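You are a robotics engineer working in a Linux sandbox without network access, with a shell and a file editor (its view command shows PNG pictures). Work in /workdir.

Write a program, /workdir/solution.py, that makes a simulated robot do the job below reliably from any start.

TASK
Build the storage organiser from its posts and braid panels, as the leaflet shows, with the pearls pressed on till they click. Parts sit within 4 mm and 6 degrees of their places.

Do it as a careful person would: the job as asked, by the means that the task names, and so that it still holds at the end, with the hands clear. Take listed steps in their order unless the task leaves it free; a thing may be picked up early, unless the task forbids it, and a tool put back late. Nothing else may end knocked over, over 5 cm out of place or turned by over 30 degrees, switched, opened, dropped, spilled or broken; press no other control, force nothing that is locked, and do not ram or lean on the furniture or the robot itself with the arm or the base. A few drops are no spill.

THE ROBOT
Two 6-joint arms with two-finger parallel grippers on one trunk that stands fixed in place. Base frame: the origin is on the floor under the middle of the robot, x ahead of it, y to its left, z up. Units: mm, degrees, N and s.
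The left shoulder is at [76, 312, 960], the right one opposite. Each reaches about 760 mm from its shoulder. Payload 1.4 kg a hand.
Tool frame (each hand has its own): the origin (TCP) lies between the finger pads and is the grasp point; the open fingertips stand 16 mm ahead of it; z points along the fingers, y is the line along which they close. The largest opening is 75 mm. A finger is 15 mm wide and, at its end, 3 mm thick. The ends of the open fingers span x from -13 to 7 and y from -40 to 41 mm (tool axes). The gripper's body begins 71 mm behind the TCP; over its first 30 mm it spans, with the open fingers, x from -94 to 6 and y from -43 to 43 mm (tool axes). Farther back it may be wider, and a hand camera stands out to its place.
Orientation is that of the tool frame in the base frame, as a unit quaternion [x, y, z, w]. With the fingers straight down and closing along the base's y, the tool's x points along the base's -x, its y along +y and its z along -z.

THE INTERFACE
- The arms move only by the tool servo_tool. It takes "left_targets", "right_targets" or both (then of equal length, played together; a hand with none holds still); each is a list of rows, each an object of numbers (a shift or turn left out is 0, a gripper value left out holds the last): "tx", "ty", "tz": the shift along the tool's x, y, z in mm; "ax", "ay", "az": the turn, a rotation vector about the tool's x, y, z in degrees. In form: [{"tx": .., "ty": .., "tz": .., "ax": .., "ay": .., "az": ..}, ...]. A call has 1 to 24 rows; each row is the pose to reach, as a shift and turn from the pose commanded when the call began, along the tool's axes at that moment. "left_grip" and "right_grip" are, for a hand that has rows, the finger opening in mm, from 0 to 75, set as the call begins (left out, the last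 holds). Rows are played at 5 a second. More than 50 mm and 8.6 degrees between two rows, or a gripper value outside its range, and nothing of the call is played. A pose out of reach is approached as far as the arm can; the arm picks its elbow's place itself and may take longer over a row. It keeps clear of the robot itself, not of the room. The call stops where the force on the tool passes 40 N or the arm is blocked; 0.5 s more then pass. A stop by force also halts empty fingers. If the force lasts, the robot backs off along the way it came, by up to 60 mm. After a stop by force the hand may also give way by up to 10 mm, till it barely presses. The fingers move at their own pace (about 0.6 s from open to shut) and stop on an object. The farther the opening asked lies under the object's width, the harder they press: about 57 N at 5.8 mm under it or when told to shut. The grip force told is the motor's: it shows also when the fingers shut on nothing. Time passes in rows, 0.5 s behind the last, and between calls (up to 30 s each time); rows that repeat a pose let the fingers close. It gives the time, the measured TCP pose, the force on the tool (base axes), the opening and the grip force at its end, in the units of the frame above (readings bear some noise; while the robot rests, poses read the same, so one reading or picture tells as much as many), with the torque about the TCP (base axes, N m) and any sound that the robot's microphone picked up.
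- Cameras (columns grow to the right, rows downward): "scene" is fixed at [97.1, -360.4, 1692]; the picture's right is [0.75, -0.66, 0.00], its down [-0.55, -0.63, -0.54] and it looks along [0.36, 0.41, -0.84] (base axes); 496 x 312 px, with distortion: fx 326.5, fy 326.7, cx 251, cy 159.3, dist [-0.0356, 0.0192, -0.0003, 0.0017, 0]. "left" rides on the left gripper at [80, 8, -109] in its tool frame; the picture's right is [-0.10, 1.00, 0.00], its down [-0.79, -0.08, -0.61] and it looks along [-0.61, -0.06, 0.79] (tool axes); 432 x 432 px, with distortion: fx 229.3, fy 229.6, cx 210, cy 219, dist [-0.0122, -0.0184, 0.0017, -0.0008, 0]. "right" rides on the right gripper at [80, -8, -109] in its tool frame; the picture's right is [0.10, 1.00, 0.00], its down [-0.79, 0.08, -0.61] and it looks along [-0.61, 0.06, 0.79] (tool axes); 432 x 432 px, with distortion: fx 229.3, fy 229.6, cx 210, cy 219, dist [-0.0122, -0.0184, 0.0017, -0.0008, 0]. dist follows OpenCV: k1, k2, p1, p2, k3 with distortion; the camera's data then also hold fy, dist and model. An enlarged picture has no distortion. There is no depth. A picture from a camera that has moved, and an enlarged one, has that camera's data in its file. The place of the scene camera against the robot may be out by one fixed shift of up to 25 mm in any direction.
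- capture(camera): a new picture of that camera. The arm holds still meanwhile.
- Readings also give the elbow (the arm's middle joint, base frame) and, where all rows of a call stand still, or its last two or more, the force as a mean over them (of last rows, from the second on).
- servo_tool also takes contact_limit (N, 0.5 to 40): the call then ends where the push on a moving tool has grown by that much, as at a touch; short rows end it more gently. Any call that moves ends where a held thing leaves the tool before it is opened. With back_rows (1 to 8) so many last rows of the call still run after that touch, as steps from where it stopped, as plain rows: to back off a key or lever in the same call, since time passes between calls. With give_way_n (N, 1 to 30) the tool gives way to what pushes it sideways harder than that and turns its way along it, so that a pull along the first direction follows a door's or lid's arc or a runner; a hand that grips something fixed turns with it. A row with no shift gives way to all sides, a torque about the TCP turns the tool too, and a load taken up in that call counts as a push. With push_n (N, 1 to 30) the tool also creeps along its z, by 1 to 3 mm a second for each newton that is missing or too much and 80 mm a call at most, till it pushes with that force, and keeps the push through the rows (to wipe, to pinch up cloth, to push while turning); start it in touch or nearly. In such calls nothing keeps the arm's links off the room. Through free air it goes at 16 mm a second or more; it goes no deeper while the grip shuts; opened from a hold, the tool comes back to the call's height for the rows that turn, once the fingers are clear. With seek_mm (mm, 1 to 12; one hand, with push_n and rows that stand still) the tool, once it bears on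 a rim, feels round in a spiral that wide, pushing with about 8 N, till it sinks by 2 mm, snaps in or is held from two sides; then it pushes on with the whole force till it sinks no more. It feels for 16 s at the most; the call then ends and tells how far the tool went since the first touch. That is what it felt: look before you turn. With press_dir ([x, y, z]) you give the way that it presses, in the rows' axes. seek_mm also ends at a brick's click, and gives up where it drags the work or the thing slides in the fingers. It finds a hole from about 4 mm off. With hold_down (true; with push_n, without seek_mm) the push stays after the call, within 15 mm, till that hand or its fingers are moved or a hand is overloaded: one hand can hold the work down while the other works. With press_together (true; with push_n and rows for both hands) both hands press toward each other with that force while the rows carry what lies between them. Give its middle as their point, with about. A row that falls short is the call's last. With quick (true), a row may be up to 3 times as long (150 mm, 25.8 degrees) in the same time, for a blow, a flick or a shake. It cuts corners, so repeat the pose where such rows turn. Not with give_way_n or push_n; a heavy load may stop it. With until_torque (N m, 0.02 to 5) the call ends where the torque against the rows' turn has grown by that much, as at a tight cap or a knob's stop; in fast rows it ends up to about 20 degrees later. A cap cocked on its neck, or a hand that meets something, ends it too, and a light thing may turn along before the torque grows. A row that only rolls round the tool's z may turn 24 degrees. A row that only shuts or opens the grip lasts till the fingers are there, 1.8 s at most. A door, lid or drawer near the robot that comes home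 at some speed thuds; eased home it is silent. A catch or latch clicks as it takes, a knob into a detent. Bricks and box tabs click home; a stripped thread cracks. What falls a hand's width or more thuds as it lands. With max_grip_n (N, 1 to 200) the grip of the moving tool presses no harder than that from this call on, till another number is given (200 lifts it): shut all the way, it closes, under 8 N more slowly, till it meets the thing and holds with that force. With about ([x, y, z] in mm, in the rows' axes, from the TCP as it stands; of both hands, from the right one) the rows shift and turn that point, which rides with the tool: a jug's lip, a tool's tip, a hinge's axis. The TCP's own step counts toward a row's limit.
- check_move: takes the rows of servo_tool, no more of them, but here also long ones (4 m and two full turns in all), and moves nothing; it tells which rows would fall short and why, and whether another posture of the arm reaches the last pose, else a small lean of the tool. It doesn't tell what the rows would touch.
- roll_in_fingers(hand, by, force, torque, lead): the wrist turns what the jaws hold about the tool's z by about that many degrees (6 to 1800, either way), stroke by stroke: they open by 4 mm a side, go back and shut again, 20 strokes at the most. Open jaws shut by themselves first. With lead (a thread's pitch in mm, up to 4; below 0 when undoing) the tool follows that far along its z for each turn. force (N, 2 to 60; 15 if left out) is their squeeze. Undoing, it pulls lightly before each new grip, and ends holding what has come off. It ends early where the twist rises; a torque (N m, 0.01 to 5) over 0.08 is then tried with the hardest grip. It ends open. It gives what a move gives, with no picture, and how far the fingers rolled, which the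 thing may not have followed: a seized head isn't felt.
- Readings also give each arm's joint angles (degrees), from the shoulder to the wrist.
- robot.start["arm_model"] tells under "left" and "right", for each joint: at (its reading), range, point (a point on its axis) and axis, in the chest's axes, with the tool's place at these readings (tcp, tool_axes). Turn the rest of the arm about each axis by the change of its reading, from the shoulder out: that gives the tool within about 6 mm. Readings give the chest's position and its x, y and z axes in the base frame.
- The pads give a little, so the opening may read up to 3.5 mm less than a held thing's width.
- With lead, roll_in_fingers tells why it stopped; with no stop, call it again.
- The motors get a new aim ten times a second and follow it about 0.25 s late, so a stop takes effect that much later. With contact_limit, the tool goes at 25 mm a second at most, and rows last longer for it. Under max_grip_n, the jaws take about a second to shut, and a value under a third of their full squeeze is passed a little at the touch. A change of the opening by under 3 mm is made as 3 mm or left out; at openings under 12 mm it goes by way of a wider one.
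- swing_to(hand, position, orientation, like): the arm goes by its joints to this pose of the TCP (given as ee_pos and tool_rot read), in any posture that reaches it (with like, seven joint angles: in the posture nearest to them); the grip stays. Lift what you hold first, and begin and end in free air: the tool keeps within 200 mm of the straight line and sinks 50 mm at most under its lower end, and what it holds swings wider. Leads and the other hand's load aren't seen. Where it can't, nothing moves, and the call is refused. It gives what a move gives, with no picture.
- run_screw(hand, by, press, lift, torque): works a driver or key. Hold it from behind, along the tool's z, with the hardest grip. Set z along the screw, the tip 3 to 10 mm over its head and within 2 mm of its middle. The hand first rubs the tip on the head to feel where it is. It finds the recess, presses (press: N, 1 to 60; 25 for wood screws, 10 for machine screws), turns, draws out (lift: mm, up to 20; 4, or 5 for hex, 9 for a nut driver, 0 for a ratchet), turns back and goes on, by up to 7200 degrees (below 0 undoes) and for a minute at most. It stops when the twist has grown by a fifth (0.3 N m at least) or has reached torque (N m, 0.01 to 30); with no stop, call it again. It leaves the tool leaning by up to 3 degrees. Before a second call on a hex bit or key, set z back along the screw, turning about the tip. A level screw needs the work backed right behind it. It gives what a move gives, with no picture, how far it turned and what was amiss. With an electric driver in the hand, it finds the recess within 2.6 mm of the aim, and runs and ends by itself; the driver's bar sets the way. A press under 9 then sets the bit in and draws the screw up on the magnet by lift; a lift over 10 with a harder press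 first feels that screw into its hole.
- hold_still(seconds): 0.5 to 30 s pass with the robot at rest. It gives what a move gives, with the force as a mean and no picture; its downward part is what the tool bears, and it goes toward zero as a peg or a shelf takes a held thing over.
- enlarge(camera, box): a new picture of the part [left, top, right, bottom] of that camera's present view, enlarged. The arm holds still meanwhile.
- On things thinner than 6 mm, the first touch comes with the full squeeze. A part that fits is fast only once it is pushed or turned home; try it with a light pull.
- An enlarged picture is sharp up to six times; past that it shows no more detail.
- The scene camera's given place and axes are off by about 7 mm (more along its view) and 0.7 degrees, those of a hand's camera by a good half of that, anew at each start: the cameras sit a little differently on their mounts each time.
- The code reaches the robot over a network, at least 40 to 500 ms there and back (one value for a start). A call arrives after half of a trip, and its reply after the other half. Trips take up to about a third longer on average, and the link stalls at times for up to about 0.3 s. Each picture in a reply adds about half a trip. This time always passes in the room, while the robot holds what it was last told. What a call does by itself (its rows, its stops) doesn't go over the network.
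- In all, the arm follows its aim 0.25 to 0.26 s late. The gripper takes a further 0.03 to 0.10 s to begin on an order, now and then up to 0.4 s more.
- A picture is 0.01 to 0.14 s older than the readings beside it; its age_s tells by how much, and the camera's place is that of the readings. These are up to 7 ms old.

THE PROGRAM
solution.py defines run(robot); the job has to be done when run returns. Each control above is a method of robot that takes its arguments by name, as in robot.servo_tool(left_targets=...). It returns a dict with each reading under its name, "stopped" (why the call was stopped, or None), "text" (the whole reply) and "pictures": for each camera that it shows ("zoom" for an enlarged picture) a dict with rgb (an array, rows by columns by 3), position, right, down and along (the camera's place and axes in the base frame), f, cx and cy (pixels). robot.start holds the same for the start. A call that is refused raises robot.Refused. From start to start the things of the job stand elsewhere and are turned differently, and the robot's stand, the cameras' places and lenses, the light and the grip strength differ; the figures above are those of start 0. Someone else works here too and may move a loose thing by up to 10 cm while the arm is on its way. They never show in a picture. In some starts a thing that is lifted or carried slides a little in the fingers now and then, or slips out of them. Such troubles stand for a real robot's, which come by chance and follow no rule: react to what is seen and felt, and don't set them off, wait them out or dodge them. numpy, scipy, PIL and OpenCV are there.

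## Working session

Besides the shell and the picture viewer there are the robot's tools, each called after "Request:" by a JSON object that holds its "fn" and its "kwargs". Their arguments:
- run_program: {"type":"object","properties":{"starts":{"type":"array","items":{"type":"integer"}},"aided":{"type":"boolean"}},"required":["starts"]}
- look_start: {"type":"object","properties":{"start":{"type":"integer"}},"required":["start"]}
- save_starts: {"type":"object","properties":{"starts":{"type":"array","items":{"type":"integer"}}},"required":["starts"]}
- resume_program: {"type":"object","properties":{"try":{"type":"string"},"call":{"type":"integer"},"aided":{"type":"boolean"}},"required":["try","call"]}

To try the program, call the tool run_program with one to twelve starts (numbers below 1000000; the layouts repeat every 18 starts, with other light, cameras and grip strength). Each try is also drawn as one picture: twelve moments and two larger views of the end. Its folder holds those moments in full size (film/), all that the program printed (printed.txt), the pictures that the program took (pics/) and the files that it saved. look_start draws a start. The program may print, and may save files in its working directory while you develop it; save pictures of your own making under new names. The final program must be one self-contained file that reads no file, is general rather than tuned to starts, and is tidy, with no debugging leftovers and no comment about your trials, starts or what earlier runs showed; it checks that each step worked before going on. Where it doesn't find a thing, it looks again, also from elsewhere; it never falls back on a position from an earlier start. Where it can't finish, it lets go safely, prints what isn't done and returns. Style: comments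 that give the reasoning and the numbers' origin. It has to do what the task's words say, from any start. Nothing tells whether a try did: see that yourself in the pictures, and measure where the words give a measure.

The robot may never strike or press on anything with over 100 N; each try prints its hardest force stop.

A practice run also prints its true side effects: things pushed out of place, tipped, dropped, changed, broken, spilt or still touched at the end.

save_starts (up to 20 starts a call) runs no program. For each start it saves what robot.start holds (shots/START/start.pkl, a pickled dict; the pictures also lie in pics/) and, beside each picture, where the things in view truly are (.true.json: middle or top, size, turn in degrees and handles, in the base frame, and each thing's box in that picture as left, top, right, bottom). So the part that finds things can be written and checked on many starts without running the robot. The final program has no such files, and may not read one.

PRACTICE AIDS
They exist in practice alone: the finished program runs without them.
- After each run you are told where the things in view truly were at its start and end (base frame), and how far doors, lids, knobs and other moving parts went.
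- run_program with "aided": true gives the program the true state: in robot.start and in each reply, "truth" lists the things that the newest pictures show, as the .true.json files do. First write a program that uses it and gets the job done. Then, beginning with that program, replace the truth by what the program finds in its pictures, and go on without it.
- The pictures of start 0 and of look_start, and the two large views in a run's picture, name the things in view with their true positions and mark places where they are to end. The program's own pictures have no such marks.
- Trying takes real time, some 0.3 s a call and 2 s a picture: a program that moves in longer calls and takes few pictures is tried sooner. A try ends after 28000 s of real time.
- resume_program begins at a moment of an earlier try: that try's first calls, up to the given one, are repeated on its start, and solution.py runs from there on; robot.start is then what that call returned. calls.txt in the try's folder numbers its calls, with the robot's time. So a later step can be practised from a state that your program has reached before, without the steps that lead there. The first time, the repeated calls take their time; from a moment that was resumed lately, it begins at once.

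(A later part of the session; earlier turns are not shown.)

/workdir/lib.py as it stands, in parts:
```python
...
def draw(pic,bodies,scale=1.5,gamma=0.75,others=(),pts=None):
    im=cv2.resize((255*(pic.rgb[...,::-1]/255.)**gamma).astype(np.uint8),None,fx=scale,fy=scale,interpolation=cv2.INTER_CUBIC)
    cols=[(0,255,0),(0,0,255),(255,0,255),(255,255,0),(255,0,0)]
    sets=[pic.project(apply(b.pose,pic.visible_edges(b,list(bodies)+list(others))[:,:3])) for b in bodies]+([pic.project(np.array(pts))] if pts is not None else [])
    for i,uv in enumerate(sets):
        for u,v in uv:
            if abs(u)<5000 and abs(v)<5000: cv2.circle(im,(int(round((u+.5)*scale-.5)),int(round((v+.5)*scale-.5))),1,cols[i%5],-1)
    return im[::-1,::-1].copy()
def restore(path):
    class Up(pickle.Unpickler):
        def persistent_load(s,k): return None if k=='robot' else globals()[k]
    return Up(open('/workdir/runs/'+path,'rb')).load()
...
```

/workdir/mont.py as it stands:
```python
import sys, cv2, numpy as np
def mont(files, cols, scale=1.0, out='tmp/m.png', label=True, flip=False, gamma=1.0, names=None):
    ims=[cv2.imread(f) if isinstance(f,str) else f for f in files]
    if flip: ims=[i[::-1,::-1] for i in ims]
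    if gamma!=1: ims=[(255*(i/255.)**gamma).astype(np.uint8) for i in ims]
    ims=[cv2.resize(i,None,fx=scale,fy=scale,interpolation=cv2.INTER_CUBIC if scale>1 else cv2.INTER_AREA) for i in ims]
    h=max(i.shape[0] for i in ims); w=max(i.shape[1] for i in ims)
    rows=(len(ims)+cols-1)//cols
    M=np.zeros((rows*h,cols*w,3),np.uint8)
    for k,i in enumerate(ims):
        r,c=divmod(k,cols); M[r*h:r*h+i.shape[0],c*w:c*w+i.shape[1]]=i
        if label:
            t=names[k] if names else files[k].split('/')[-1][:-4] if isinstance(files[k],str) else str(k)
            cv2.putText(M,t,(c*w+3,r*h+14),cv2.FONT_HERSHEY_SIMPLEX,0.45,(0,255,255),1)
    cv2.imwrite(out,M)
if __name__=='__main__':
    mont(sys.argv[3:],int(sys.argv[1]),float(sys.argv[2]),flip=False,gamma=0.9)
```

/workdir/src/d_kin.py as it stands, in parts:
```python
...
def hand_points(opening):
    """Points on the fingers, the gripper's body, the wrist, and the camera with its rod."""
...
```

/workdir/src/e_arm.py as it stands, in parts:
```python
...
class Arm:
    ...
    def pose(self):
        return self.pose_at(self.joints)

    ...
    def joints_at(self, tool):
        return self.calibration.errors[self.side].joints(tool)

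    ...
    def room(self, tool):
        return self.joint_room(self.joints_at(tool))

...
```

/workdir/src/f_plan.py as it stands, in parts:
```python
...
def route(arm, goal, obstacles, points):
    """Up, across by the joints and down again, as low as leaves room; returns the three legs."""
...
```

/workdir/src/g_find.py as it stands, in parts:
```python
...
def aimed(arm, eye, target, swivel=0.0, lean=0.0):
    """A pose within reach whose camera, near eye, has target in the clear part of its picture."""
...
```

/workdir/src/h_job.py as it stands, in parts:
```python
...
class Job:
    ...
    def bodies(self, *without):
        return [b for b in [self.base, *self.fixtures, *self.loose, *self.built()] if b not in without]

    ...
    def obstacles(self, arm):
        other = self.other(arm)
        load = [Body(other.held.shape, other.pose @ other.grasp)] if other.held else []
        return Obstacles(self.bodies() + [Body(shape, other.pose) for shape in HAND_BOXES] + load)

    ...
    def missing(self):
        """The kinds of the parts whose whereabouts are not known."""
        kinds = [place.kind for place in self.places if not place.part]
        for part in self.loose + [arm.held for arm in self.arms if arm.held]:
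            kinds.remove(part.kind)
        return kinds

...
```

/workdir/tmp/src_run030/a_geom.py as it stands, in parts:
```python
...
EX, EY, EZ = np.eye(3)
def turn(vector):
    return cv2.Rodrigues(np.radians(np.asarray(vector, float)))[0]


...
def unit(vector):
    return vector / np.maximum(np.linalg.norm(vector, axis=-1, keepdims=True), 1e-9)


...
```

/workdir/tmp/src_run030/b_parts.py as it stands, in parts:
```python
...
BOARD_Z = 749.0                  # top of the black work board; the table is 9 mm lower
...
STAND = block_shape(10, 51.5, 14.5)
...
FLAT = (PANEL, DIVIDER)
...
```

```bash
cd /workdir && cat lib.py; for s in 1 3; do echo "== $s"; cut -c1-220 runs/032_start$s/log.txt | grep -v "refind\|saved" | head -40; ls runs/032_start$s/*.pkl; done
```

```text
import glob as _g, pickle, json
for _f in sorted(_g.glob('/workdir/src/[a-y]_*.py')): exec(compile(open(_f).read(),_f,'exec'))
from mont import mont
np.set_printoptions(precision=2,suppress=True,linewidth=200)
def load(path,side,cal,opening=75):
    d=json.load(open(path[:-4]+'.json')); d['rgb']=cv2.imread(path)[...,::-1].copy(); return mk(d,side,cal,opening)
def mk(d,side,cal,opening=75):
    p=Picture(d); p.side=side; p.hand=Body(hand_shape(opening),np.eye(4)); return cal.place(p)
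def draw(pic,bodies,scale=1.5,gamma=0.75,others=(),pts=None):
    im=cv2.resize((255*(pic.rgb[...,::-1]/255.)**gamma).astype(np.uint8),None,fx=scale,fy=scale,interpolation=cv2.INTER_CUBIC)
    cols=[(0,255,0),(0,0,255),(255,0,255),(255,255,0),(255,0,0)]
    sets=[pic.project(apply(b.pose,pic.visible_edges(b,list(bodies)+list(others))[:,:3])) for b in bodies]+([pic.project(np.array(pts))] if pts is not None else [])
    for i,uv in enumerate(sets):
        for u,v in uv:
            if abs(u)<5000 and abs(v)<5000: cv2.circle(im,(int(round((u+.5)*scale-.5)),int(round((v+.5)*scale-.5))),1,cols[i%5],-1)
    return im[::-1,::-1].copy()
def restore(path):
    class Up(pickle.Unpickler):
        def persistent_load(s,k): return None if k=='robot' else globals()[k]
    return Up(open('/workdir/runs/'+path,'rb')).load()
STARTS=(1,3,4,7,8,9,13,15)
def views(s): return pickle.load(open('/workdir/runs/021_start%d/views.pkl'%s,'rb'))
def truth(s):
    out={}
    for f in _g.glob('/workdir/shots/%d/**/*.true.json'%s,recursive=True):
        d=json.load(open(f))
        for t in (d if isinstance(d,list) else d.get('things',d.get('truth'))): out[json.dumps(t['centre'])]=t
    return list(out.values())
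class FakeRobot:
    class Refused(Exception): pass
    def __init__(s,st): s.start=pickle.load(open('/workdir/shots/%d/start.pkl'%st,'rb'))
    def swing_to(s,**k): return s.start|{'stopped':None}
def dump(job,path):
    G={id(v):k for k,v in globals().items() if isinstance(v,(Shape,type))}
    class Pk(pickle.Pickler):
        def persistent_id(s,o): return 'robot' if o is job.robot else G.get(id(o))
    Pk(open('/workdir/runs/'+path,'wb')).dump(job)
def surveyed(s):
    job=restore('021_start%d/job.pkl'%s); V=views(s)
    return job,[mk(r,sd,job.calibration) for sd,t,r in V if t=='whole'],[mk(r,sd,job.calibration) for sd,t,r in V if t=='zoom']
Job.trace=lambda *a: None
def pics(run):
    calls=[int(l.split()[0]) for l in open('runs/%s/calls.txt'%run) if l.split()[-1] in('enlarge','capture')]
    fs=sorted(_g.glob('runs/%s/pics/*.png'%run),key=lambda f:int(f.split('/')[-1].split('_')[0]))
    return dict(zip(calls,fs[len(fs)-len(calls):]))
== 1
   90 found [('pearl', [463.0, 265.0, 759.0], 88), ('light post', [639.0, 344.0, 782.0], 0), ('pearl', [461.0, 386.0, 759.0], 89), ('light post', [332.0, 387.0, 791.0], 0), ('light post', [358.0, 477.0, 791.0], 0), ('dar
   90 PLAN red panel [ 387. -236.  780.] 1 right fake cost 4 tilt 32 skew 0 [-56.6 -29.3]
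   97 took red panel 5.6 [-0.2  0.5  1.1 -0.2  0.1  0.2]
   DROP 100 red panel [430.2  59.4 869. ] -33.54
   102 TROUBLE dropped on purpose
   103 LOST red panel [404.9  59.7 908.2]
   105 TROUBLE the way is out of the left arm's reach
   118 found [('red panel', [516.0, -238.0, 781.0], 2)] []
   118 PLAN red panel [ 516. -238.  781.] 2 right fake cost 4 tilt 32 skew 0 [-56.6 -29.3]
   125 took red panel 5.6 [ 0.6  1.6  1.8 -0.1  0.  -0.1]
nowatch
   DROP 129 red panel [ 371.2 -101.6  869. ] -17.5
  ! 130 servo_tool ['heard: thud']
   131 TROUBLE dropped on purpose
   132 LOST red panel [362.6 -90.7 913.4]
   144 found [('red panel', [387.0, -121.0, 751.0], 89)] []
   144 PLAN divider [ 584. -236.  802.] 0 right fake cost 28 tilt 19 skew 14 [-106.6  -79.3]
   150 eased 6.2 [ -6.1  -0.7 -17.7  -0.4  -0.1   0.2] None
   152 took divider 5.9 [ 0.5  3.5  3.1 -0.4 -0.   0.1]
   DROP 155 divider [470.6 -24.9 866.4] -34.13
   157 TROUBLE dropped on purpose
   158 LOST divider [439.8  16.  942.1]
   159 TROUBLE the way is out of the left arm's reach
   172 gone red panel [ 517.8 -237.7  780. ]
   172 found [('divider', [280.0, -392.0, 793.0], 0), ('red panel', [514.0, -114.0, 781.0], 173)] []
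   172 PLAN divider [ 280. -392.  793.] 0 right fake cost 0 tilt 17 skew 0 [-106.6  -79.3]
   176 TROUBLE the divider is not where it was
   190 gone divider [ 280.3 -392.1  793.5]
   190 found [('divider', [276.0, -598.0, 792.0], 0)] []
   190 PLAN divider [ 276. -598.  792.] 0 right fake cost 0 tilt 18 skew 0 [-106.6  -79.3]
   194 TROUBLE the divider is not where it was
   207 gone divider [ 275.6 -598.5  791.7]
   207 found [('divider', [288.0, -728.0, 806.0], 117)] []
runs/032_start1/find118.pkl
runs/032_start1/find144.pkl
runs/032_start1/find172.pkl
runs/032_start1/find190.pkl
runs/032_start1/find207.pkl
== 3
   90 found [('pearl', [413.0, 457.0, 760.0], 87), ('light post', [703.0, 407.0, 781.0], 0), ('pearl', [468.0, 487.0, 758.0], 89), ('light post', [506.0, 360.0, 792.0], 0), ('light post', [544.0, 482.0, 792.0], 0), ('pea
   90 PLAN red panel [ 438. -236.  781.] 2 right fake cost 4 tilt 32 skew 0 [-107.   -30.2]
   96 took red panel 5.4 [ 0.4  0.7  1.6 -0.3 -0.   0.2]
   DROP 98 red panel [411.5 101.  868.6] -20.8
   100 TROUBLE dropped on purpose
   101 LOST red panel [398.6  93.4 912.4]
   103 TROUBLE the way is out of the left arm's reach
   116 found [('red panel', [559.0, -238.0, 784.0], 70)] []
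runs/032_start3/find116.pkl
```

```bash
cd /workdir && cat src/c_vision.py
```

```text
# ---------------------------------------------------------------- seeing


class Body:
    """A rigid thing whose pose can be fitted. A hand is a body that carries a camera."""

    def __init__(self, shape, frame, kind=""):
        self.shape, self.pose, self.kind = shape, frame, kind
        self.shade = self.moves = 0
        self.stand = None        # for a panel or the divider, the stand that holds it upright
        self.home = frame        # where a part rested before it was taken


class Picture:
    """One picture, taken from hand (a Body) by the camera at mount in the tool's frame."""

    def __init__(self, raw):
        self.rgb = np.array(raw["rgb"], np.uint8)
        self.focal = np.array([raw["f"], raw.get("fy", raw["f"])])
        self.centre = np.array([raw["cx"], raw["cy"]])
        self.dist = raw.get("dist")
        axes = np.array([raw["right"], raw["down"], raw["along"]]).T
        self.read = pose(raw["position"], Rotation.from_matrix(axes).as_matrix())
        self.hand = self.mount = self.side = None

    @property
    def camera(self):
        return self.hand.pose @ self.mount

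    def pixels(self, points):
        """Where points, given in the camera's frame, appear."""
        xy = points[..., :2] / np.maximum(points[..., 2:], 5)
        if self.dist is not None:
            k1, k2, p1, p2 = self.dist[:4]
            x, y = xy[..., 0], xy[..., 1]
            r2 = np.minimum(x * x + y * y, 2.2)
            gain = 1 + k1 * r2 + k2 * r2 * r2
            xy = np.stack([x * gain + 2 * p1 * x * y + p2 * (r2 + 2 * x * x),
                           y * gain + p1 * (r2 + 2 * y * y) + 2 * p2 * x * y], -1)
        return xy * self.focal + self.centre

    def project(self, points):
        return self.pixels(apply(inv(self.camera), points))

    def inside(self, uv, border=3):
        limit = np.array(self.rgb.shape[1::-1]) - 1 - border
        return ((uv > border) & (uv < limit)).all(-1)

    def sample(self, uv, image=None):
        image = self.rgb if image is None else image
        flat_uv = np.clip(uv.reshape(-1, 2), -9, 9999).astype(np.float32)
        count = len(flat_uv)
        grid = np.resize(flat_uv, (count // 1024 + 1, 1024, 2))
        out = cv2.remap(image, grid, None, cv2.INTER_LINEAR, borderMode=cv2.BORDER_REPLICATE)
        return out.reshape(-1, image.shape[2])[:count].reshape(uv.shape[:-1] + image.shape[2:]).astype(np.float32)

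    def hidden(self, points, bodies, grow=0.8):
        """Which points are out of sight behind the fingers or these bodies."""
        eye = self.camera[:3, 3]
        out = np.zeros(len(points), bool)
        for body in [self.hand, *bodies]:
            frame = inv(body.pose)
            local_eye, local = apply(frame, eye), apply(frame, points)
            near = body.shape.bounds.hides(local_eye, local, grow) & ~out
            if near.any():
                out[near] = np.any([solid.hides(local_eye, local[near], grow) for solid in body.shape.solids], 0)
        return out

    def visible_edges(self, body, others):
        rows = body.shape.edges(apply(inv(body.pose), self.camera[:3, 3]))
        points = apply(body.pose, rows[:, :3])
        local = apply(inv(self.camera), points)
        keep = self.inside(self.pixels(local)) & (local[:, 2] > 20)
        if body is not self.hand:
            keep[keep] = ~self.hidden(points[keep], [o for o in others if o is not body])
        return rows[keep]

    def normals(self, frame, rows):
        """Pixels and edge normals of a body's edge samples, the body being at frame."""
        local = inv(self.camera) @ frame
        uv = self.pixels(apply(local, rows[:, :3]))
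        along = unit(self.pixels(apply(local, rows[:, :3] + 0.2 * rows[:, 3:6])) - uv)
        return uv, np.c_[along[:, 1], -along[:, 0]]

    def find_edges(self, uv, normal, polarity, reach):
        """The likeliest edge within reach (px) along each normal, and its contrast."""
        offsets = np.arange(-np.ceil(reach) - 2, np.ceil(reach) + 2.01, 0.5)
        grid = uv[:, None] + offsets[None, :, None] * normal[:, None]
        along = np.c_[-normal[:, 1], normal[:, 0]][:, None]
        profile = sum(self.sample(grid + k * along) for k in (-1.5, -0.5, 0.5, 1.5)) / 4
        step = profile[:, 4:] + profile[:, 3:-1] - profile[:, 1:-3] - profile[:, :-4]
        size = np.linalg.norm(step, axis=2)
        size[step.sum(2) * polarity[:, None] < 0] = 0
        peak = (size[:, 1:-1] >= size[:, :-2]) & (size[:, 1:-1] > size[:, 2:])
        contrast = peak * size[:, 1:-1] / (profile.sum(2)[:, 3:-3] + 120)
        offsets = offsets[3:-3]
        best = np.argmax(np.sqrt(contrast) * np.exp(-0.5 * (offsets / reach) ** 2), 1)
        row = np.arange(len(best))
        a, b, c = (size[row, best + k] for k in range(3))
        found = offsets[best] + 0.25 * np.clip((a - c) / np.minimum(a - 2 * b + c, -1e-6), -1, 1)
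        return uv + found[:, None] * normal, contrast[row, best]

    @functools.lru_cache(30)
    def edge_map(self, blur):
        """The local structure tensor of the log colours, which lighting leaves much alone."""
        log = cv2.GaussianBlur(np.log(np.float32(self.rgb) + 30), (0, 0), max(0.7, 0.5 * blur))
        gx, gy = (cv2.Sobel(log, cv2.CV_32F, *d, scale=max(1, blur ** 0.5) / 8) for d in ((1, 0), (0, 1)))
        tensor = np.dstack([(gx * gx).sum(2), (gx * gy).sum(2), (gy * gy).sum(2)])
        return cv2.GaussianBlur(tensor, (0, 0), 0.7 * blur)

    def edge_score(self, uv, normal, blur):
        """From 0 to 1: how clearly an edge with this normal passes through each pixel."""
        xx, xy, yy = np.moveaxis(self.sample(uv, self.edge_map(round(max(blur, 0.5) * 2) / 2)), -1, 0)
        nx, ny = normal[..., 0], normal[..., 1]
        across = np.maximum(xx * nx * nx + 2 * xy * nx * ny + yy * ny * ny, 0)
        strength = np.maximum(np.sqrt(across) - 1.5 * np.sqrt(np.maximum(xx + yy - across, 0)), 0)
        return strength / (strength + 0.06) * self.inside(uv)

    def tints(self):
        """From 0 to 255, how far each pixel stands out from those round it: as wood or gold, and as a leaf."""
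        red, green, blue = np.moveaxis(np.log(cv2.GaussianBlur(np.float32(self.rgb), (0, 0), 1) + 10), -1, 0)

        def peaks(cue, angle):
            size = int(self.focal[0] * np.radians(angle))
            return cv2.morphologyEx(cue, cv2.MORPH_TOPHAT, np.ones((size, size), np.uint8))
        warm = peaks(np.minimum(red - blue, 2 * (green - blue)), 12)
        leaf = np.maximum(peaks(red - green - np.maximum(green - blue, 0), 4), 1.5 * peaks(green - red, 4) - 0.15)
        return np.uint8(255 * np.sqrt(np.clip(np.dstack([warm, leaf]) - 0.15, 0, 0.7) / 0.7))

    def leaf_match(self, body, shifts, others):
        """For each shift of a body, how many of the points on its leaves show red or green; and of how many."""
        eye, points = apply(inv(body.pose), self.camera[:3, 3]), body.shape.leaves
        points = apply(body.pose, points[points[:, 0] * unit(eye)[0] > 0.8])
        if len(points):
            points = points[self.inside(self.project(points)) & ~self.hidden(points, [o for o in others if o is not body])]
        if not len(points):
            return np.zeros(len(shifts)), 0
        red, green, _ = np.moveaxis(np.log(self.sample(self.project(points + shifts[:, None])) + 10), -1, 0)
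        return np.clip(np.maximum(red - green - 0.5, green - red - 0.2) / 0.4, 0, 1).sum(1), len(points)

    def scale(self, point):
        """Pixels per mm at a point."""
        return self.focal[0] / max(apply(inv(self.camera), point)[2], 30)


class Fit:
    """Fits the poses of bodies and hands to the edges in pictures, held by soft ties."""

    def __init__(self, pictures, others=()):
        self.pictures, self.others = list(pictures), list(others)
        self.free, self.shown, self.ties = [], [], []
        self.counts, self.support, self.information = {}, {}, None

    def tie(self, body, sigma, frame=None, to=None, axes=None, shown=True):
        """body lies at frame (on the body to, else in the room) within sigma.

        sigma holds three shifts and three turns, along the axes of the pose axes, which is
        given in the body's own frame.
        """
        if frame is None:
            frame = body.pose if to is None else inv(to.pose) @ body.pose
        self.ties.append((body, to, frame, np.eye(4) if axes is None else axes, np.array(sigma, float)))
        if body not in self.free:
            self.free.append(body)
            if shown:
                self.shown.append(body)
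        return self

    def tie_hands(self, shift=0.7, angle=0.15):
        """The calibrated arm is good to about this much (its gears' play remains)."""
        for hand in {id(p.hand): p.hand for p in self.pictures}.values():
            self.tie(hand, [shift] * 3 + [angle] * 3, shown=False)
        return self

    def slot(self, body):
        return slice(6 * self.free.index(body), 6 * self.free.index(body) + 6)

    def measure(self, reach):
        found = []
        for picture in self.pictures:
            for body in self.shown:
                rows = picture.visible_edges(body, self.shown + self.others)
                if len(rows):
                    scale = picture.scale(apply(body.pose, rows[:, :3].mean(0)))
                    pixels = float(np.clip(reach * scale, 1.5, 25))
                    uv, normal = picture.normals(body.pose, rows)
                    edge, contrast = picture.find_edges(uv, normal, rows[:, 6], pixels)
                    found.append((picture, body, rows[:, :3], edge, normal, contrast, pixels, scale))
        return found

    def step(self, found):
        size = 6 * len(self.free)
        matrix, gradient = np.zeros((size, size)), np.zeros(size)
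        self.counts = {body: np.zeros(2) for body in self.shown}
        for picture, body, points, edge, normal, contrast, pixels, scale in found:
            to_camera = inv(picture.camera) @ body.pose
            local = apply(to_camera, points)
            miss = ((picture.pixels(local) - edge) * normal).sum(1)
            slope = np.c_[normal, -(normal * local[:, :2]).sum(1) / local[:, 2]] * picture.focal[0] / local[:, 2:]
            rows = np.zeros((len(miss), size))
            in_body = slope @ to_camera[:3, :3]
            rows[:, self.slot(body)] = np.c_[in_body, np.radians(np.cross(points, in_body))]
            if picture.hand in self.free:
                in_hand = slope @ picture.mount[:3, :3].T
                lever = apply(picture.mount, local)
                rows[:, self.slot(picture.hand)] -= np.c_[in_hand, np.radians(np.cross(lever, in_hand))]
            # Samples on one edge share their errors, so each counts as rather noisy.
            noise = np.hypot(0.45, 0.2 * scale)
            weight = np.clip(contrast / 0.08 - 0.25, 0, 1) / (1 + (miss / (0.55 * pixels)) ** 2) ** 2 / noise ** 2
            matrix += rows.T @ (weight[:, None] * rows)
            gradient += rows.T @ (weight * miss)
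            self.counts[body] += ((contrast > 0.03) & (np.abs(miss) < max(0.7, 0.4 * scale))).sum(), len(miss)
        self.support = {body: self.borne_out([body]) for body in self.shown}
        self.information = matrix.copy()
        for body, to, frame, axes, sigma in self.ties:
            relative = body.pose if to is None else inv(to.pose) @ body.pose
            miss = six_of(inv(frame @ axes) @ relative @ axes) / sigma
            rows = np.zeros((6, size))
            rows[:, self.slot(body)] = adjoint(inv(axes)) / sigma[:, None]
            if to in self.free:
                rows[:, self.slot(to)] = -adjoint(inv(relative @ axes)) / sigma[:, None]
            matrix += rows.T @ rows
            gradient += rows.T @ miss
        change = -np.linalg.solve(matrix, gradient)
        for body in self.free:
            body.pose = body.pose @ pose6(change[self.slot(body)])

    def borne_out(self, bodies):
        """The share and the number of these bodies' edge samples that the pictures confirm."""
        good, total = sum(self.counts[body] for body in bodies)
        return good / max(total, 1), int(good)

    def solve(self, reaches=(2.5, 1.5, 0.9, 0.6)):
        """reaches: how far (mm) to look for each edge, pass by pass."""
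        for reach in reaches:
            found = self.measure(reach)
            for _ in range(3):
                self.step(found)
        return self


def adjoint(frame):
    """Carries a small motion (mm, degrees) from a frame's axes to those of its parent."""
    rot = frame[:3, :3]
    out = np.zeros((6, 6))
    out[:3, :3] = out[3:, 3:] = rot
    out[:3, 3:] = np.radians(np.cross(frame[:3, 3], rot.T).T)
    return out


def best_shift(pictures, bodies, shifts, step, others=()):
    """The shift at which some bodies, moved together, match the pictures best, and its score."""
    total, count = np.zeros(len(shifts)), 10
    for picture, body in itertools.product(pictures, bodies):
        rows = picture.visible_edges(body, others)
        rows = rows[::max(1, len(rows) // 130)]
        if len(rows) >= 8:
            _, normal = picture.normals(body.pose, rows)
            points = apply(body.pose, rows[:, :3])
            blur = 0.4 * step * picture.scale(points.mean(0))
            total += picture.edge_score(picture.project(points + shifts[:, None]), normal[None], blur).sum(1)
            vivid, points = picture.leaf_match(body, shifts, others)
            total, count = total + 2 * vivid, count + len(rows) + 2 * points
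    # Among equals, the smallest shift wins.
    index = np.argmax(total - 0.01 * np.linalg.norm(shifts, axis=1))
    return shifts[index], total[index] / count


def search(pictures, body, frames, shifts, step, others=()):
    """Moves body to the best of the frames, each tried at all shifts; returns the score."""
    best = (-1.0, body.pose)
    for body.pose in frames:
        shift, score = best_shift(pictures, [body], shifts, step, others)
        if score > best[0]:
            best = (score, shifted(body.pose, shift))
    body.pose = best[1]
    return best[0]


def grid(reach, step, first=EX, second=EY, second_reach=None):
    """Shifts that cover a rectangle."""
    a, b = (np.linspace(-r, r, 2 * int(round(r / step)) + 1)
            for r in (reach, reach if second_reach is None else second_reach))
    return (a[:, None, None] * first + b[None, :, None] * second).reshape(-1, 3)


def across_sight(picture, point, reach, step):
    """Shifts that cover a cube round a point, coarsely along the line of sight."""
    sight = unit(point - picture.camera[:3, 3])
    first = unit(np.cross(sight, picture.camera[:3, 1]))
    plane = grid(reach, step, first, np.cross(sight, first))
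    return np.vstack([plane + depth * sight for depth in np.linspace(-reach, reach, 2 * int(reach / 5) + 1) * (reach >= 5)])
```

```bash
cd /workdir && for s in 1 3; do sed -n 1p runs/032_start$s/log.txt | tr ')' '\n' | grep -E "panel|divider|\] \[" | cut -c1-100; done; cat > tmp/g1.py <<'E'
from lib import *
import sys
job,pictures,area=restore(sys.argv[1])
print(job.missing(), [(p.kind,p.pose[:3,3].round()) for p in job.loose if p.shape in FLAT])
print('stands',[b.pose[:3,3].round() for b in job.fixtures if b.shape is STAND])
ims=[draw(p,[b for b in job.loose if b.shape in FLAT],0.9,others=job.bodies()) for p in pictures]
cv2.imwrite('tmp/m.png',np.vstack([np.hstack(ims[::2]),np.hstack(ims[1::2])]))
E
cd tmp && cd .. && PYTHONPATH=$PYTHONPATH:/workdir timeout 100 python3 tmp/g1.py 032_start1/find118.pkl
```

```text
, ('red panel', [519.0, -236.0, 780.0], 2
, ('divider', [584.0, -236.0, 802.0], 0
, ('green panel', [517.0, -111.0, 781.0], 2
, ('red panel', [387.0, -236.0, 780.0], 1
, ('green panel', [452.0, -236.0, 781.0], 1
, ('red panel', [452.0, -111.0, 781.0], 1
, ('red panel', [583.0, -111.0, 780.0], 1
] []
, ('divider', [633.0, -236.0, 802.0], 1
, ('red panel', [569.0, -235.0, 780.0], 1
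, ('green panel', [503.0, -236.0, 781.0], 1
, ('red panel', [503.0, -110.0, 781.0], 1
, ('red panel', [438.0, -236.0, 781.0], 2
, ('green panel', [568.0, -110.0, 781.0], 1
, ('red panel', [634.0, -110.0, 780.0], 2
] []
['red panel'] [('red panel', array([ 519., -237.,  749.])), ('divider', array([ 585., -236.,  748.])), ('green panel', array([ 518., -111.,  750.])), ('green panel', array([ 451., -238.,  750.])), ('red panel', array([ 451., -112.,  750.])), ('red panel', array([ 584., -111.,  749.]))]
stands [array([ 519., -235.,  749.]), array([ 585., -235.,  748.]), array([ 517., -110.,  750.]), array([ 384., -235.,  746.]), array([ 452., -236.,  750.]), array([ 451., -111.,  750.]), array([ 583., -110.,  748.])]
```

```bash
cd /workdir && sed -n 98,108p runs/032_start1/calls.txt; cat > tmp/g2.py <<'E'
from lib import *
job,pictures,area=restore('032_start1/find118.pkl')
arm=job.left; arm.joints=arm.joints_at(arm.home)
centre=np.r_[404.9,59.7,BOARD_Z]
back=unit((arm.shoulder - centre) * (1, 1, 0))
for azimuth, distance, height in ((-55, 170, 250), (0, 190, 240), (55, 170, 250), (0, 60, 290)):
    t=aimed(arm, centre + distance * turn((0, 0, azimuth)) @ back + height * EZ, centre)
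    print(azimuth,t[:3,3],arm.room(t),arm.joints_at(t))
    legs=route(arm,t,job.obstacles(arm),hand_points(75))
    print([round(min(map(arm.joint_room,l),default=99),1) for l in legs])
    arm.joints=arm.joints_at(t)
E
timeout 100 python3 -c "exec(open('tmp/g2.py').read())"; cat src/d_kin.py | sed -n 1,110p
```

```text
98 136.0 s servo_tool
99 139.6 s servo_tool
100 141.2 s servo_tool
101 143.2 s servo_tool
102 145.3 s servo_tool
103 147.1 s hold_still
104 152.0 s servo_tool
105 155.0 s servo_tool
106 158.9 s hold_still
107 164.4 s servo_tool
108 164.7 s capture
-55 [396.95 125.12 912.43] 20.422133458666643 [ 28.62  22.25  91.98  58.2   78.25 -61.42]
[99, np.float64(-1.9), 99]
0 [335.26  98.72 910.22] 19.586353245445935 [ 36.97   9.45 109.81  41.88  91.28   1.16]
[99, np.float64(19.6), 99]
55 [346.15  29.85 912.43] 17.87715451876101 [ 43.35  26.01  86.33  60.74 103.1   61.86]
[99, np.float64(15.9), 99]
0 [369.13  91.29 943.27] 8.755047605351507 [ 35.99  27.84  77.35  69.86  89.49 -15.8 ]
[99, np.float64(8.8), 99]
# ---------------------------------------------------------------- the arms' geometry
# side is +1 for the left arm and -1 for the right. The six moving joints' axes, points and
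# ranges are those of robot.start["arm_model"], turned to the posture REST.

REST = np.array([0.0, 0, 90, 0, 90, 0])
RANGE = np.array([[-148, 173], [-88, 118], [2, 175], [-88, 88], [2, 178], [-118, 118]], float)
WRIST_STOP = 79.5      # whatever its reading, the wrist's first joint truly bends no farther than about 80 degrees
JOINT_POINTS = np.array([(60, 0, 960), (80, 0, 960), (80, 0, 1224), (325, 0, 1284),
                         (399, 0, 1284), (399, 0, 1284)], float)
UPPER_ARM, FOREARM, ELBOW_BEND = 264.0, np.hypot(245, 60), np.arctan2(60, 245)
WRIST_LINK, TOOL_LENGTH, TOOL_OFFSET = 74.0, 166.3, 44.0
WRIST = np.array([-TOOL_OFFSET, 0, -TOOL_LENGTH - WRIST_LINK])     # its first joint, in the tool's frame


def chain(side, joints):
    """The tool's pose, and each joint's axis and point."""
    frame, axes, points = np.eye(4), [], []
    for axis, point, angle in zip((-side * EZ, EY, EY, EY, side * EZ, -side * EX),
                                  JOINT_POINTS + 300 * side * EY, joints - REST):
        axes.append(frame[:3, :3] @ axis)
        points.append(apply(frame, point))
        rot = turn(axis * angle)
        frame = frame @ pose(point - rot @ point, rot)
    tool = pose((399 + TOOL_LENGTH, 300 * side, 1284 - TOOL_OFFSET), turn((0, 90, 0)))
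    return frame @ tool, np.array(axes), np.array(points)


def joints_for(side, tool):
    """The elbow-up posture for a pose; out of reach, the elbow comes out straight."""
    rot = tool[:3, :3]
    wrist = tool[:3, 3] - TOOL_LENGTH * rot[:, 2] - TOOL_OFFSET * rot[:, 0] - (60, 300 * side, 960)
    swing = np.arctan2(wrist[1], wrist[0])
    local = turn((0, 0, -np.degrees(swing))) @ rot
    pitch = np.arctan2(-local[2, 2], local[0, 2])
    sway = np.arcsin(np.clip(local[1, 2], -1, 1))
    across = (turn((0, np.degrees(pitch), 0)) @ turn((0, 0, np.degrees(sway)))).T @ local[:, 0]
    out = np.hypot(*wrist[:2]) - 20 - WRIST_LINK * np.cos(pitch)
    up = wrist[2] + WRIST_LINK * np.sin(pitch)
    cosine = (out ** 2 + up ** 2 - UPPER_ARM ** 2 - FOREARM ** 2) / (2 * UPPER_ARM * FOREARM)
    bend = np.arccos(np.clip(cosine, -1, 1))
    shoulder = np.arctan2(out, up) - np.arctan2(FOREARM * np.sin(bend), UPPER_ARM + FOREARM * np.cos(bend))
    elbow = bend + ELBOW_BEND
    return np.degrees([-side * swing, shoulder, elbow, pitch + np.pi / 2 - shoulder - elbow,
                       np.pi / 2 + side * sway, -side * np.arctan2(across[1], -across[2])])


def trunk_gap(joints):
    """How far the hand is ahead of the robot's trunk; check_move finds its front at x = 172 at most."""
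    tool = chain(1, joints)[0]
    return (hand_points(75) @ tool[0, :3]).min() + tool[0, 3] - 176


def motor_points(side, tool):
    """The motor of the wrist's second joint stands out by 92 mm, square to the hand and away from the shoulder."""
    wrist = apply(tool, (-TOOL_OFFSET, 0, -TOOL_LENGTH))
    axis = unit(np.cross(tool[:3, 2], np.cross(EZ, wrist - (60, 300 * side, 0))))
    rim = circle(wrist, axis, 33, 8)[:, :3]
    return np.vstack([rim + out * axis for out in (45, 68, 92)])


def camera_mount(side):
    """Where the hand's camera is meant to sit, in the tool's frame."""
    axes = [[-0.0974 * side, -0.787, -0.6092], [0.9952, -0.077 * side, -0.0597 * side], [0, -0.6122, 0.7907]]
    return pose((80.1, 7.8 * side, -109.6), Rotation.from_matrix(axes).as_matrix())


def hand_shape(opening):
    """The fingers and the gripper's body as the hand's own camera sees them."""
    solids, segments = [box(-94, 8, -62, 62, -130, -64)], []
    for sign in (-1, 1):
        def at(x, y, z):
            return x, sign * (opening / 2 + y), z
        solids.append(Solid([at(x, y, z) for x, z, thick in
                             [(6.5, 15, 2), (-8, 15, 2), (-46, -42, 2), (8, -54, 22), (8, -72, 23), (-60, -72, 23)]
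                             for y in (0, thick)]))
        segments += [(at(-11.7, 0, 10), at(-38.1, 0, -30), -sign), (at(7, 1.9, 11), at(7, 5.6, -10), sign),
                     (at(7, 7.1, -16), at(7.5, 19.9, -48), sign)] + [(at(5.8, 0.2, 14), at(5.8, 1.4, 14), sign)] * 2
    shape = Shape(solids, [], 0)
    shape.outline = Shape([], segments, 2.5)
    return shape


@functools.lru_cache(64)
def hand_points(opening):
    """Points on the fingers, the gripper's body, the wrist, and the camera with its rod."""
    # A finger's back runs at 45 degrees from its tip to the body; it is thinnest there.
    finger = [(x, opening / 2 + y, z)
              for z, thick in [(16, 2.5), (7, 3), (-3, 4.5), (-14, 7), (-26, 11), (-38, 16), (-50, 21), (-66, 23)]
              for x in np.linspace(z - 24, 7, 4 - z // 12) for y in (0, thick if x > z - 16 else 3)]
    body = [(x, y, -71) for x in np.linspace(-94, 6, 7) for y in np.linspace(-43, 43, 6)]
    wrist = [circle(np.array([-TOOL_OFFSET, 0, z]), EZ, 36, 10)[:, :3] for z in (-105, -135, -165, -195)]
    rod = [(x, 0, -120) for x in range(0, 80, 12)]
    camera = [(x, y, z) for x, z in [(72, -115), (80, -109), (88, -103), (94, -111), (100, -119)]
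              for y in (-19, -9, 0, 9, 19)]
    return np.vstack([finger, np.array(finger) * (1, -1, 1), body, *wrist, rod, camera])


# The fingers, the body with the wrist, and the camera, as things for the other hand to keep clear of.
HAND_BOXES = [Shape([solid], [], 0) for solid in (box(-60, 8, -50, 50, -64, 16), box(-94, 8, -62, 62, -260, -64),
                                                  box(8, 100, -20, 20, -130, -100))]


def arms_gap(joints, other_joints, side):
    """About how far apart the two arms are, fingers aside; the robot stops them at some 35 mm of this measure."""
    def balls(side, joints):
        tool, _, points = chain(side, joints)
        links = np.vstack([np.linspace(a, b, 6) for a, b in zip(points[1:4], points[2:5])])
        hand = np.r_[apply(tool, hand_points(75)[hand_points(75)[:, 2] < -70]), motor_points(side, tool)]
        return np.r_[links, hand], np.r_[np.full(len(links), 45), np.zeros(len(hand))]
    (centres, radii), (other_centres, other_radii) = balls(side, joints), balls(-side, other_joints)
```

```bash
cd /workdir && ls runs/03[012]_start*/find*.pkl; (timeout 500 python3 -c "
import sys; sys.argv=['f1','032_start1/find118.pkl','032_start1/find144.pkl','032_start1/find172.pkl','032_start1/find190.pkl','032_start1/find207.pkl','-d']
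exec(open('tmp/f1.py').read())" > tmp/o1.txt 2>&1 &  timeout 500 python3 -c "
import sys,glob; sys.argv=['f1','032_start3/find116.pkl']+[f[5:] for s in (0,8,14) for f in glob.glob('runs/032_start%d/find*.pkl'%s)]+['-d']
exec(open('tmp/f1.py').read())" > tmp/o2.txt 2>&1; wait); cat tmp/o1.txt tmp/o2.txt
```

```text
runs/030_start20/find537.pkl
runs/030_start20/find670.pkl
runs/030_start21/find460.pkl
runs/030_start29/find511.pkl
runs/030_start29/find528.pkl
runs/030_start29/find540.pkl
runs/030_start29/find552.pkl
runs/030_start30/find530.pkl
runs/030_start30/find739.pkl
runs/030_start30/find751.pkl
runs/030_start30/find763.pkl
runs/030_start30/find776.pkl
runs/030_start30/find788.pkl
runs/030_start30/find801.pkl
runs/030_start30/find813.pkl
runs/030_start30/find826.pkl
runs/030_start30/find838.pkl
runs/031_start30/find719.pkl
runs/032_start0/find115.pkl
runs/032_start1/find118.pkl
runs/032_start1/find144.pkl
runs/032_start1/find172.pkl
runs/032_start1/find190.pkl
runs/032_start1/find207.pkl
runs/032_start14/find115.pkl
runs/032_start3/find116.pkl
runs/032_start8/find116.pkl
032_start1/find118.pkl ['red panel'] 9s 50 spots
   red panel [ 516.2 -238.2  780.5] x [1.   0.   0.04] y [-0.01  1.    0.01] low -3.8 share 0.63
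032_start1/find144.pkl ['red panel'] 10s 42 spots
   red panel [ 387.  -120.5  751.3] x [ 0.  0. -1.] y [-0.89 -0.46 -0.01] low -1.0 share 0.72
032_start1/find172.pkl ['red panel', 'divider'] 8s 52 spots
   divider [ 281.3 -398.9  793.4] x [ 0.99  0.15 -0.  ] y [-0.15  0.99 -0.  ] low -3.8 share 0.69
   red panel [ 513.5 -114.5  781.5] x [-0.99  0.   -0.11] y [0.   1.   0.01] low -4.7 share 0.69
032_start1/find190.pkl ['divider'] 2s 9 spots
   divider [ 274.5 -594.3  791.9] x [ 0.98  0.2  -0.01] y [-0.2   0.98 -0.  ] low -3.8 share 0.51
032_start1/find207.pkl ['divider'] 6s 9 spots
   divider [ 288.  -727.8  805.9] x [-0.97 -0.25 -0.  ] y [-0.11  0.44  0.89] low 3.0 share 0.57
032_start3/find116.pkl ['red panel'] 11s 38 spots
   red panel [ 559.2 -237.6  784.1] x [ 0.28  0.25 -0.93] y [-0.26  0.95  0.17] low -2.5 share 0.51
032_start0/find115.pkl ['red panel'] 8s 25 spots
   red panel [ 368.3 -133.3  752.6] x [ 0.01 -0.01 -1.  ] y [-1.    0.08 -0.01] low -0.0 share 0.71
032_start8/find116.pkl ['red panel'] 7s 26 spots
   red panel [432.5   1.8 766.7] x [ 0.29  0.   -0.96] y [-0.84 -0.48 -0.26] low -1.3 share 0.67
032_start14/find115.pkl ['red panel'] 6s 19 spots
   red panel [362.6 -16.1 752.8] x [ 0.   -0.01 -1.  ] y [-1.    0.03 -0.  ] low 0.4 share 0.75
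```

```bash
cd /workdir && ls tmp/f_*.jpg | tr '\n' ' '; python3 mont.py 1 1.0 tmp/f_1_find172.jpg tmp/f_1_find190.jpg tmp/f_3_find116.jpg
```

```text
tmp/f_0_find115.jpg tmp/f_14_find115.jpg tmp/f_1_find118.jpg tmp/f_1_find144.jpg tmp/f_1_find172.jpg tmp/f_1_find190.jpg tmp/f_1_find207.jpg tmp/f_21_find460.jpg tmp/f_3_find116.jpg tmp/f_8_find116.jpg 
```

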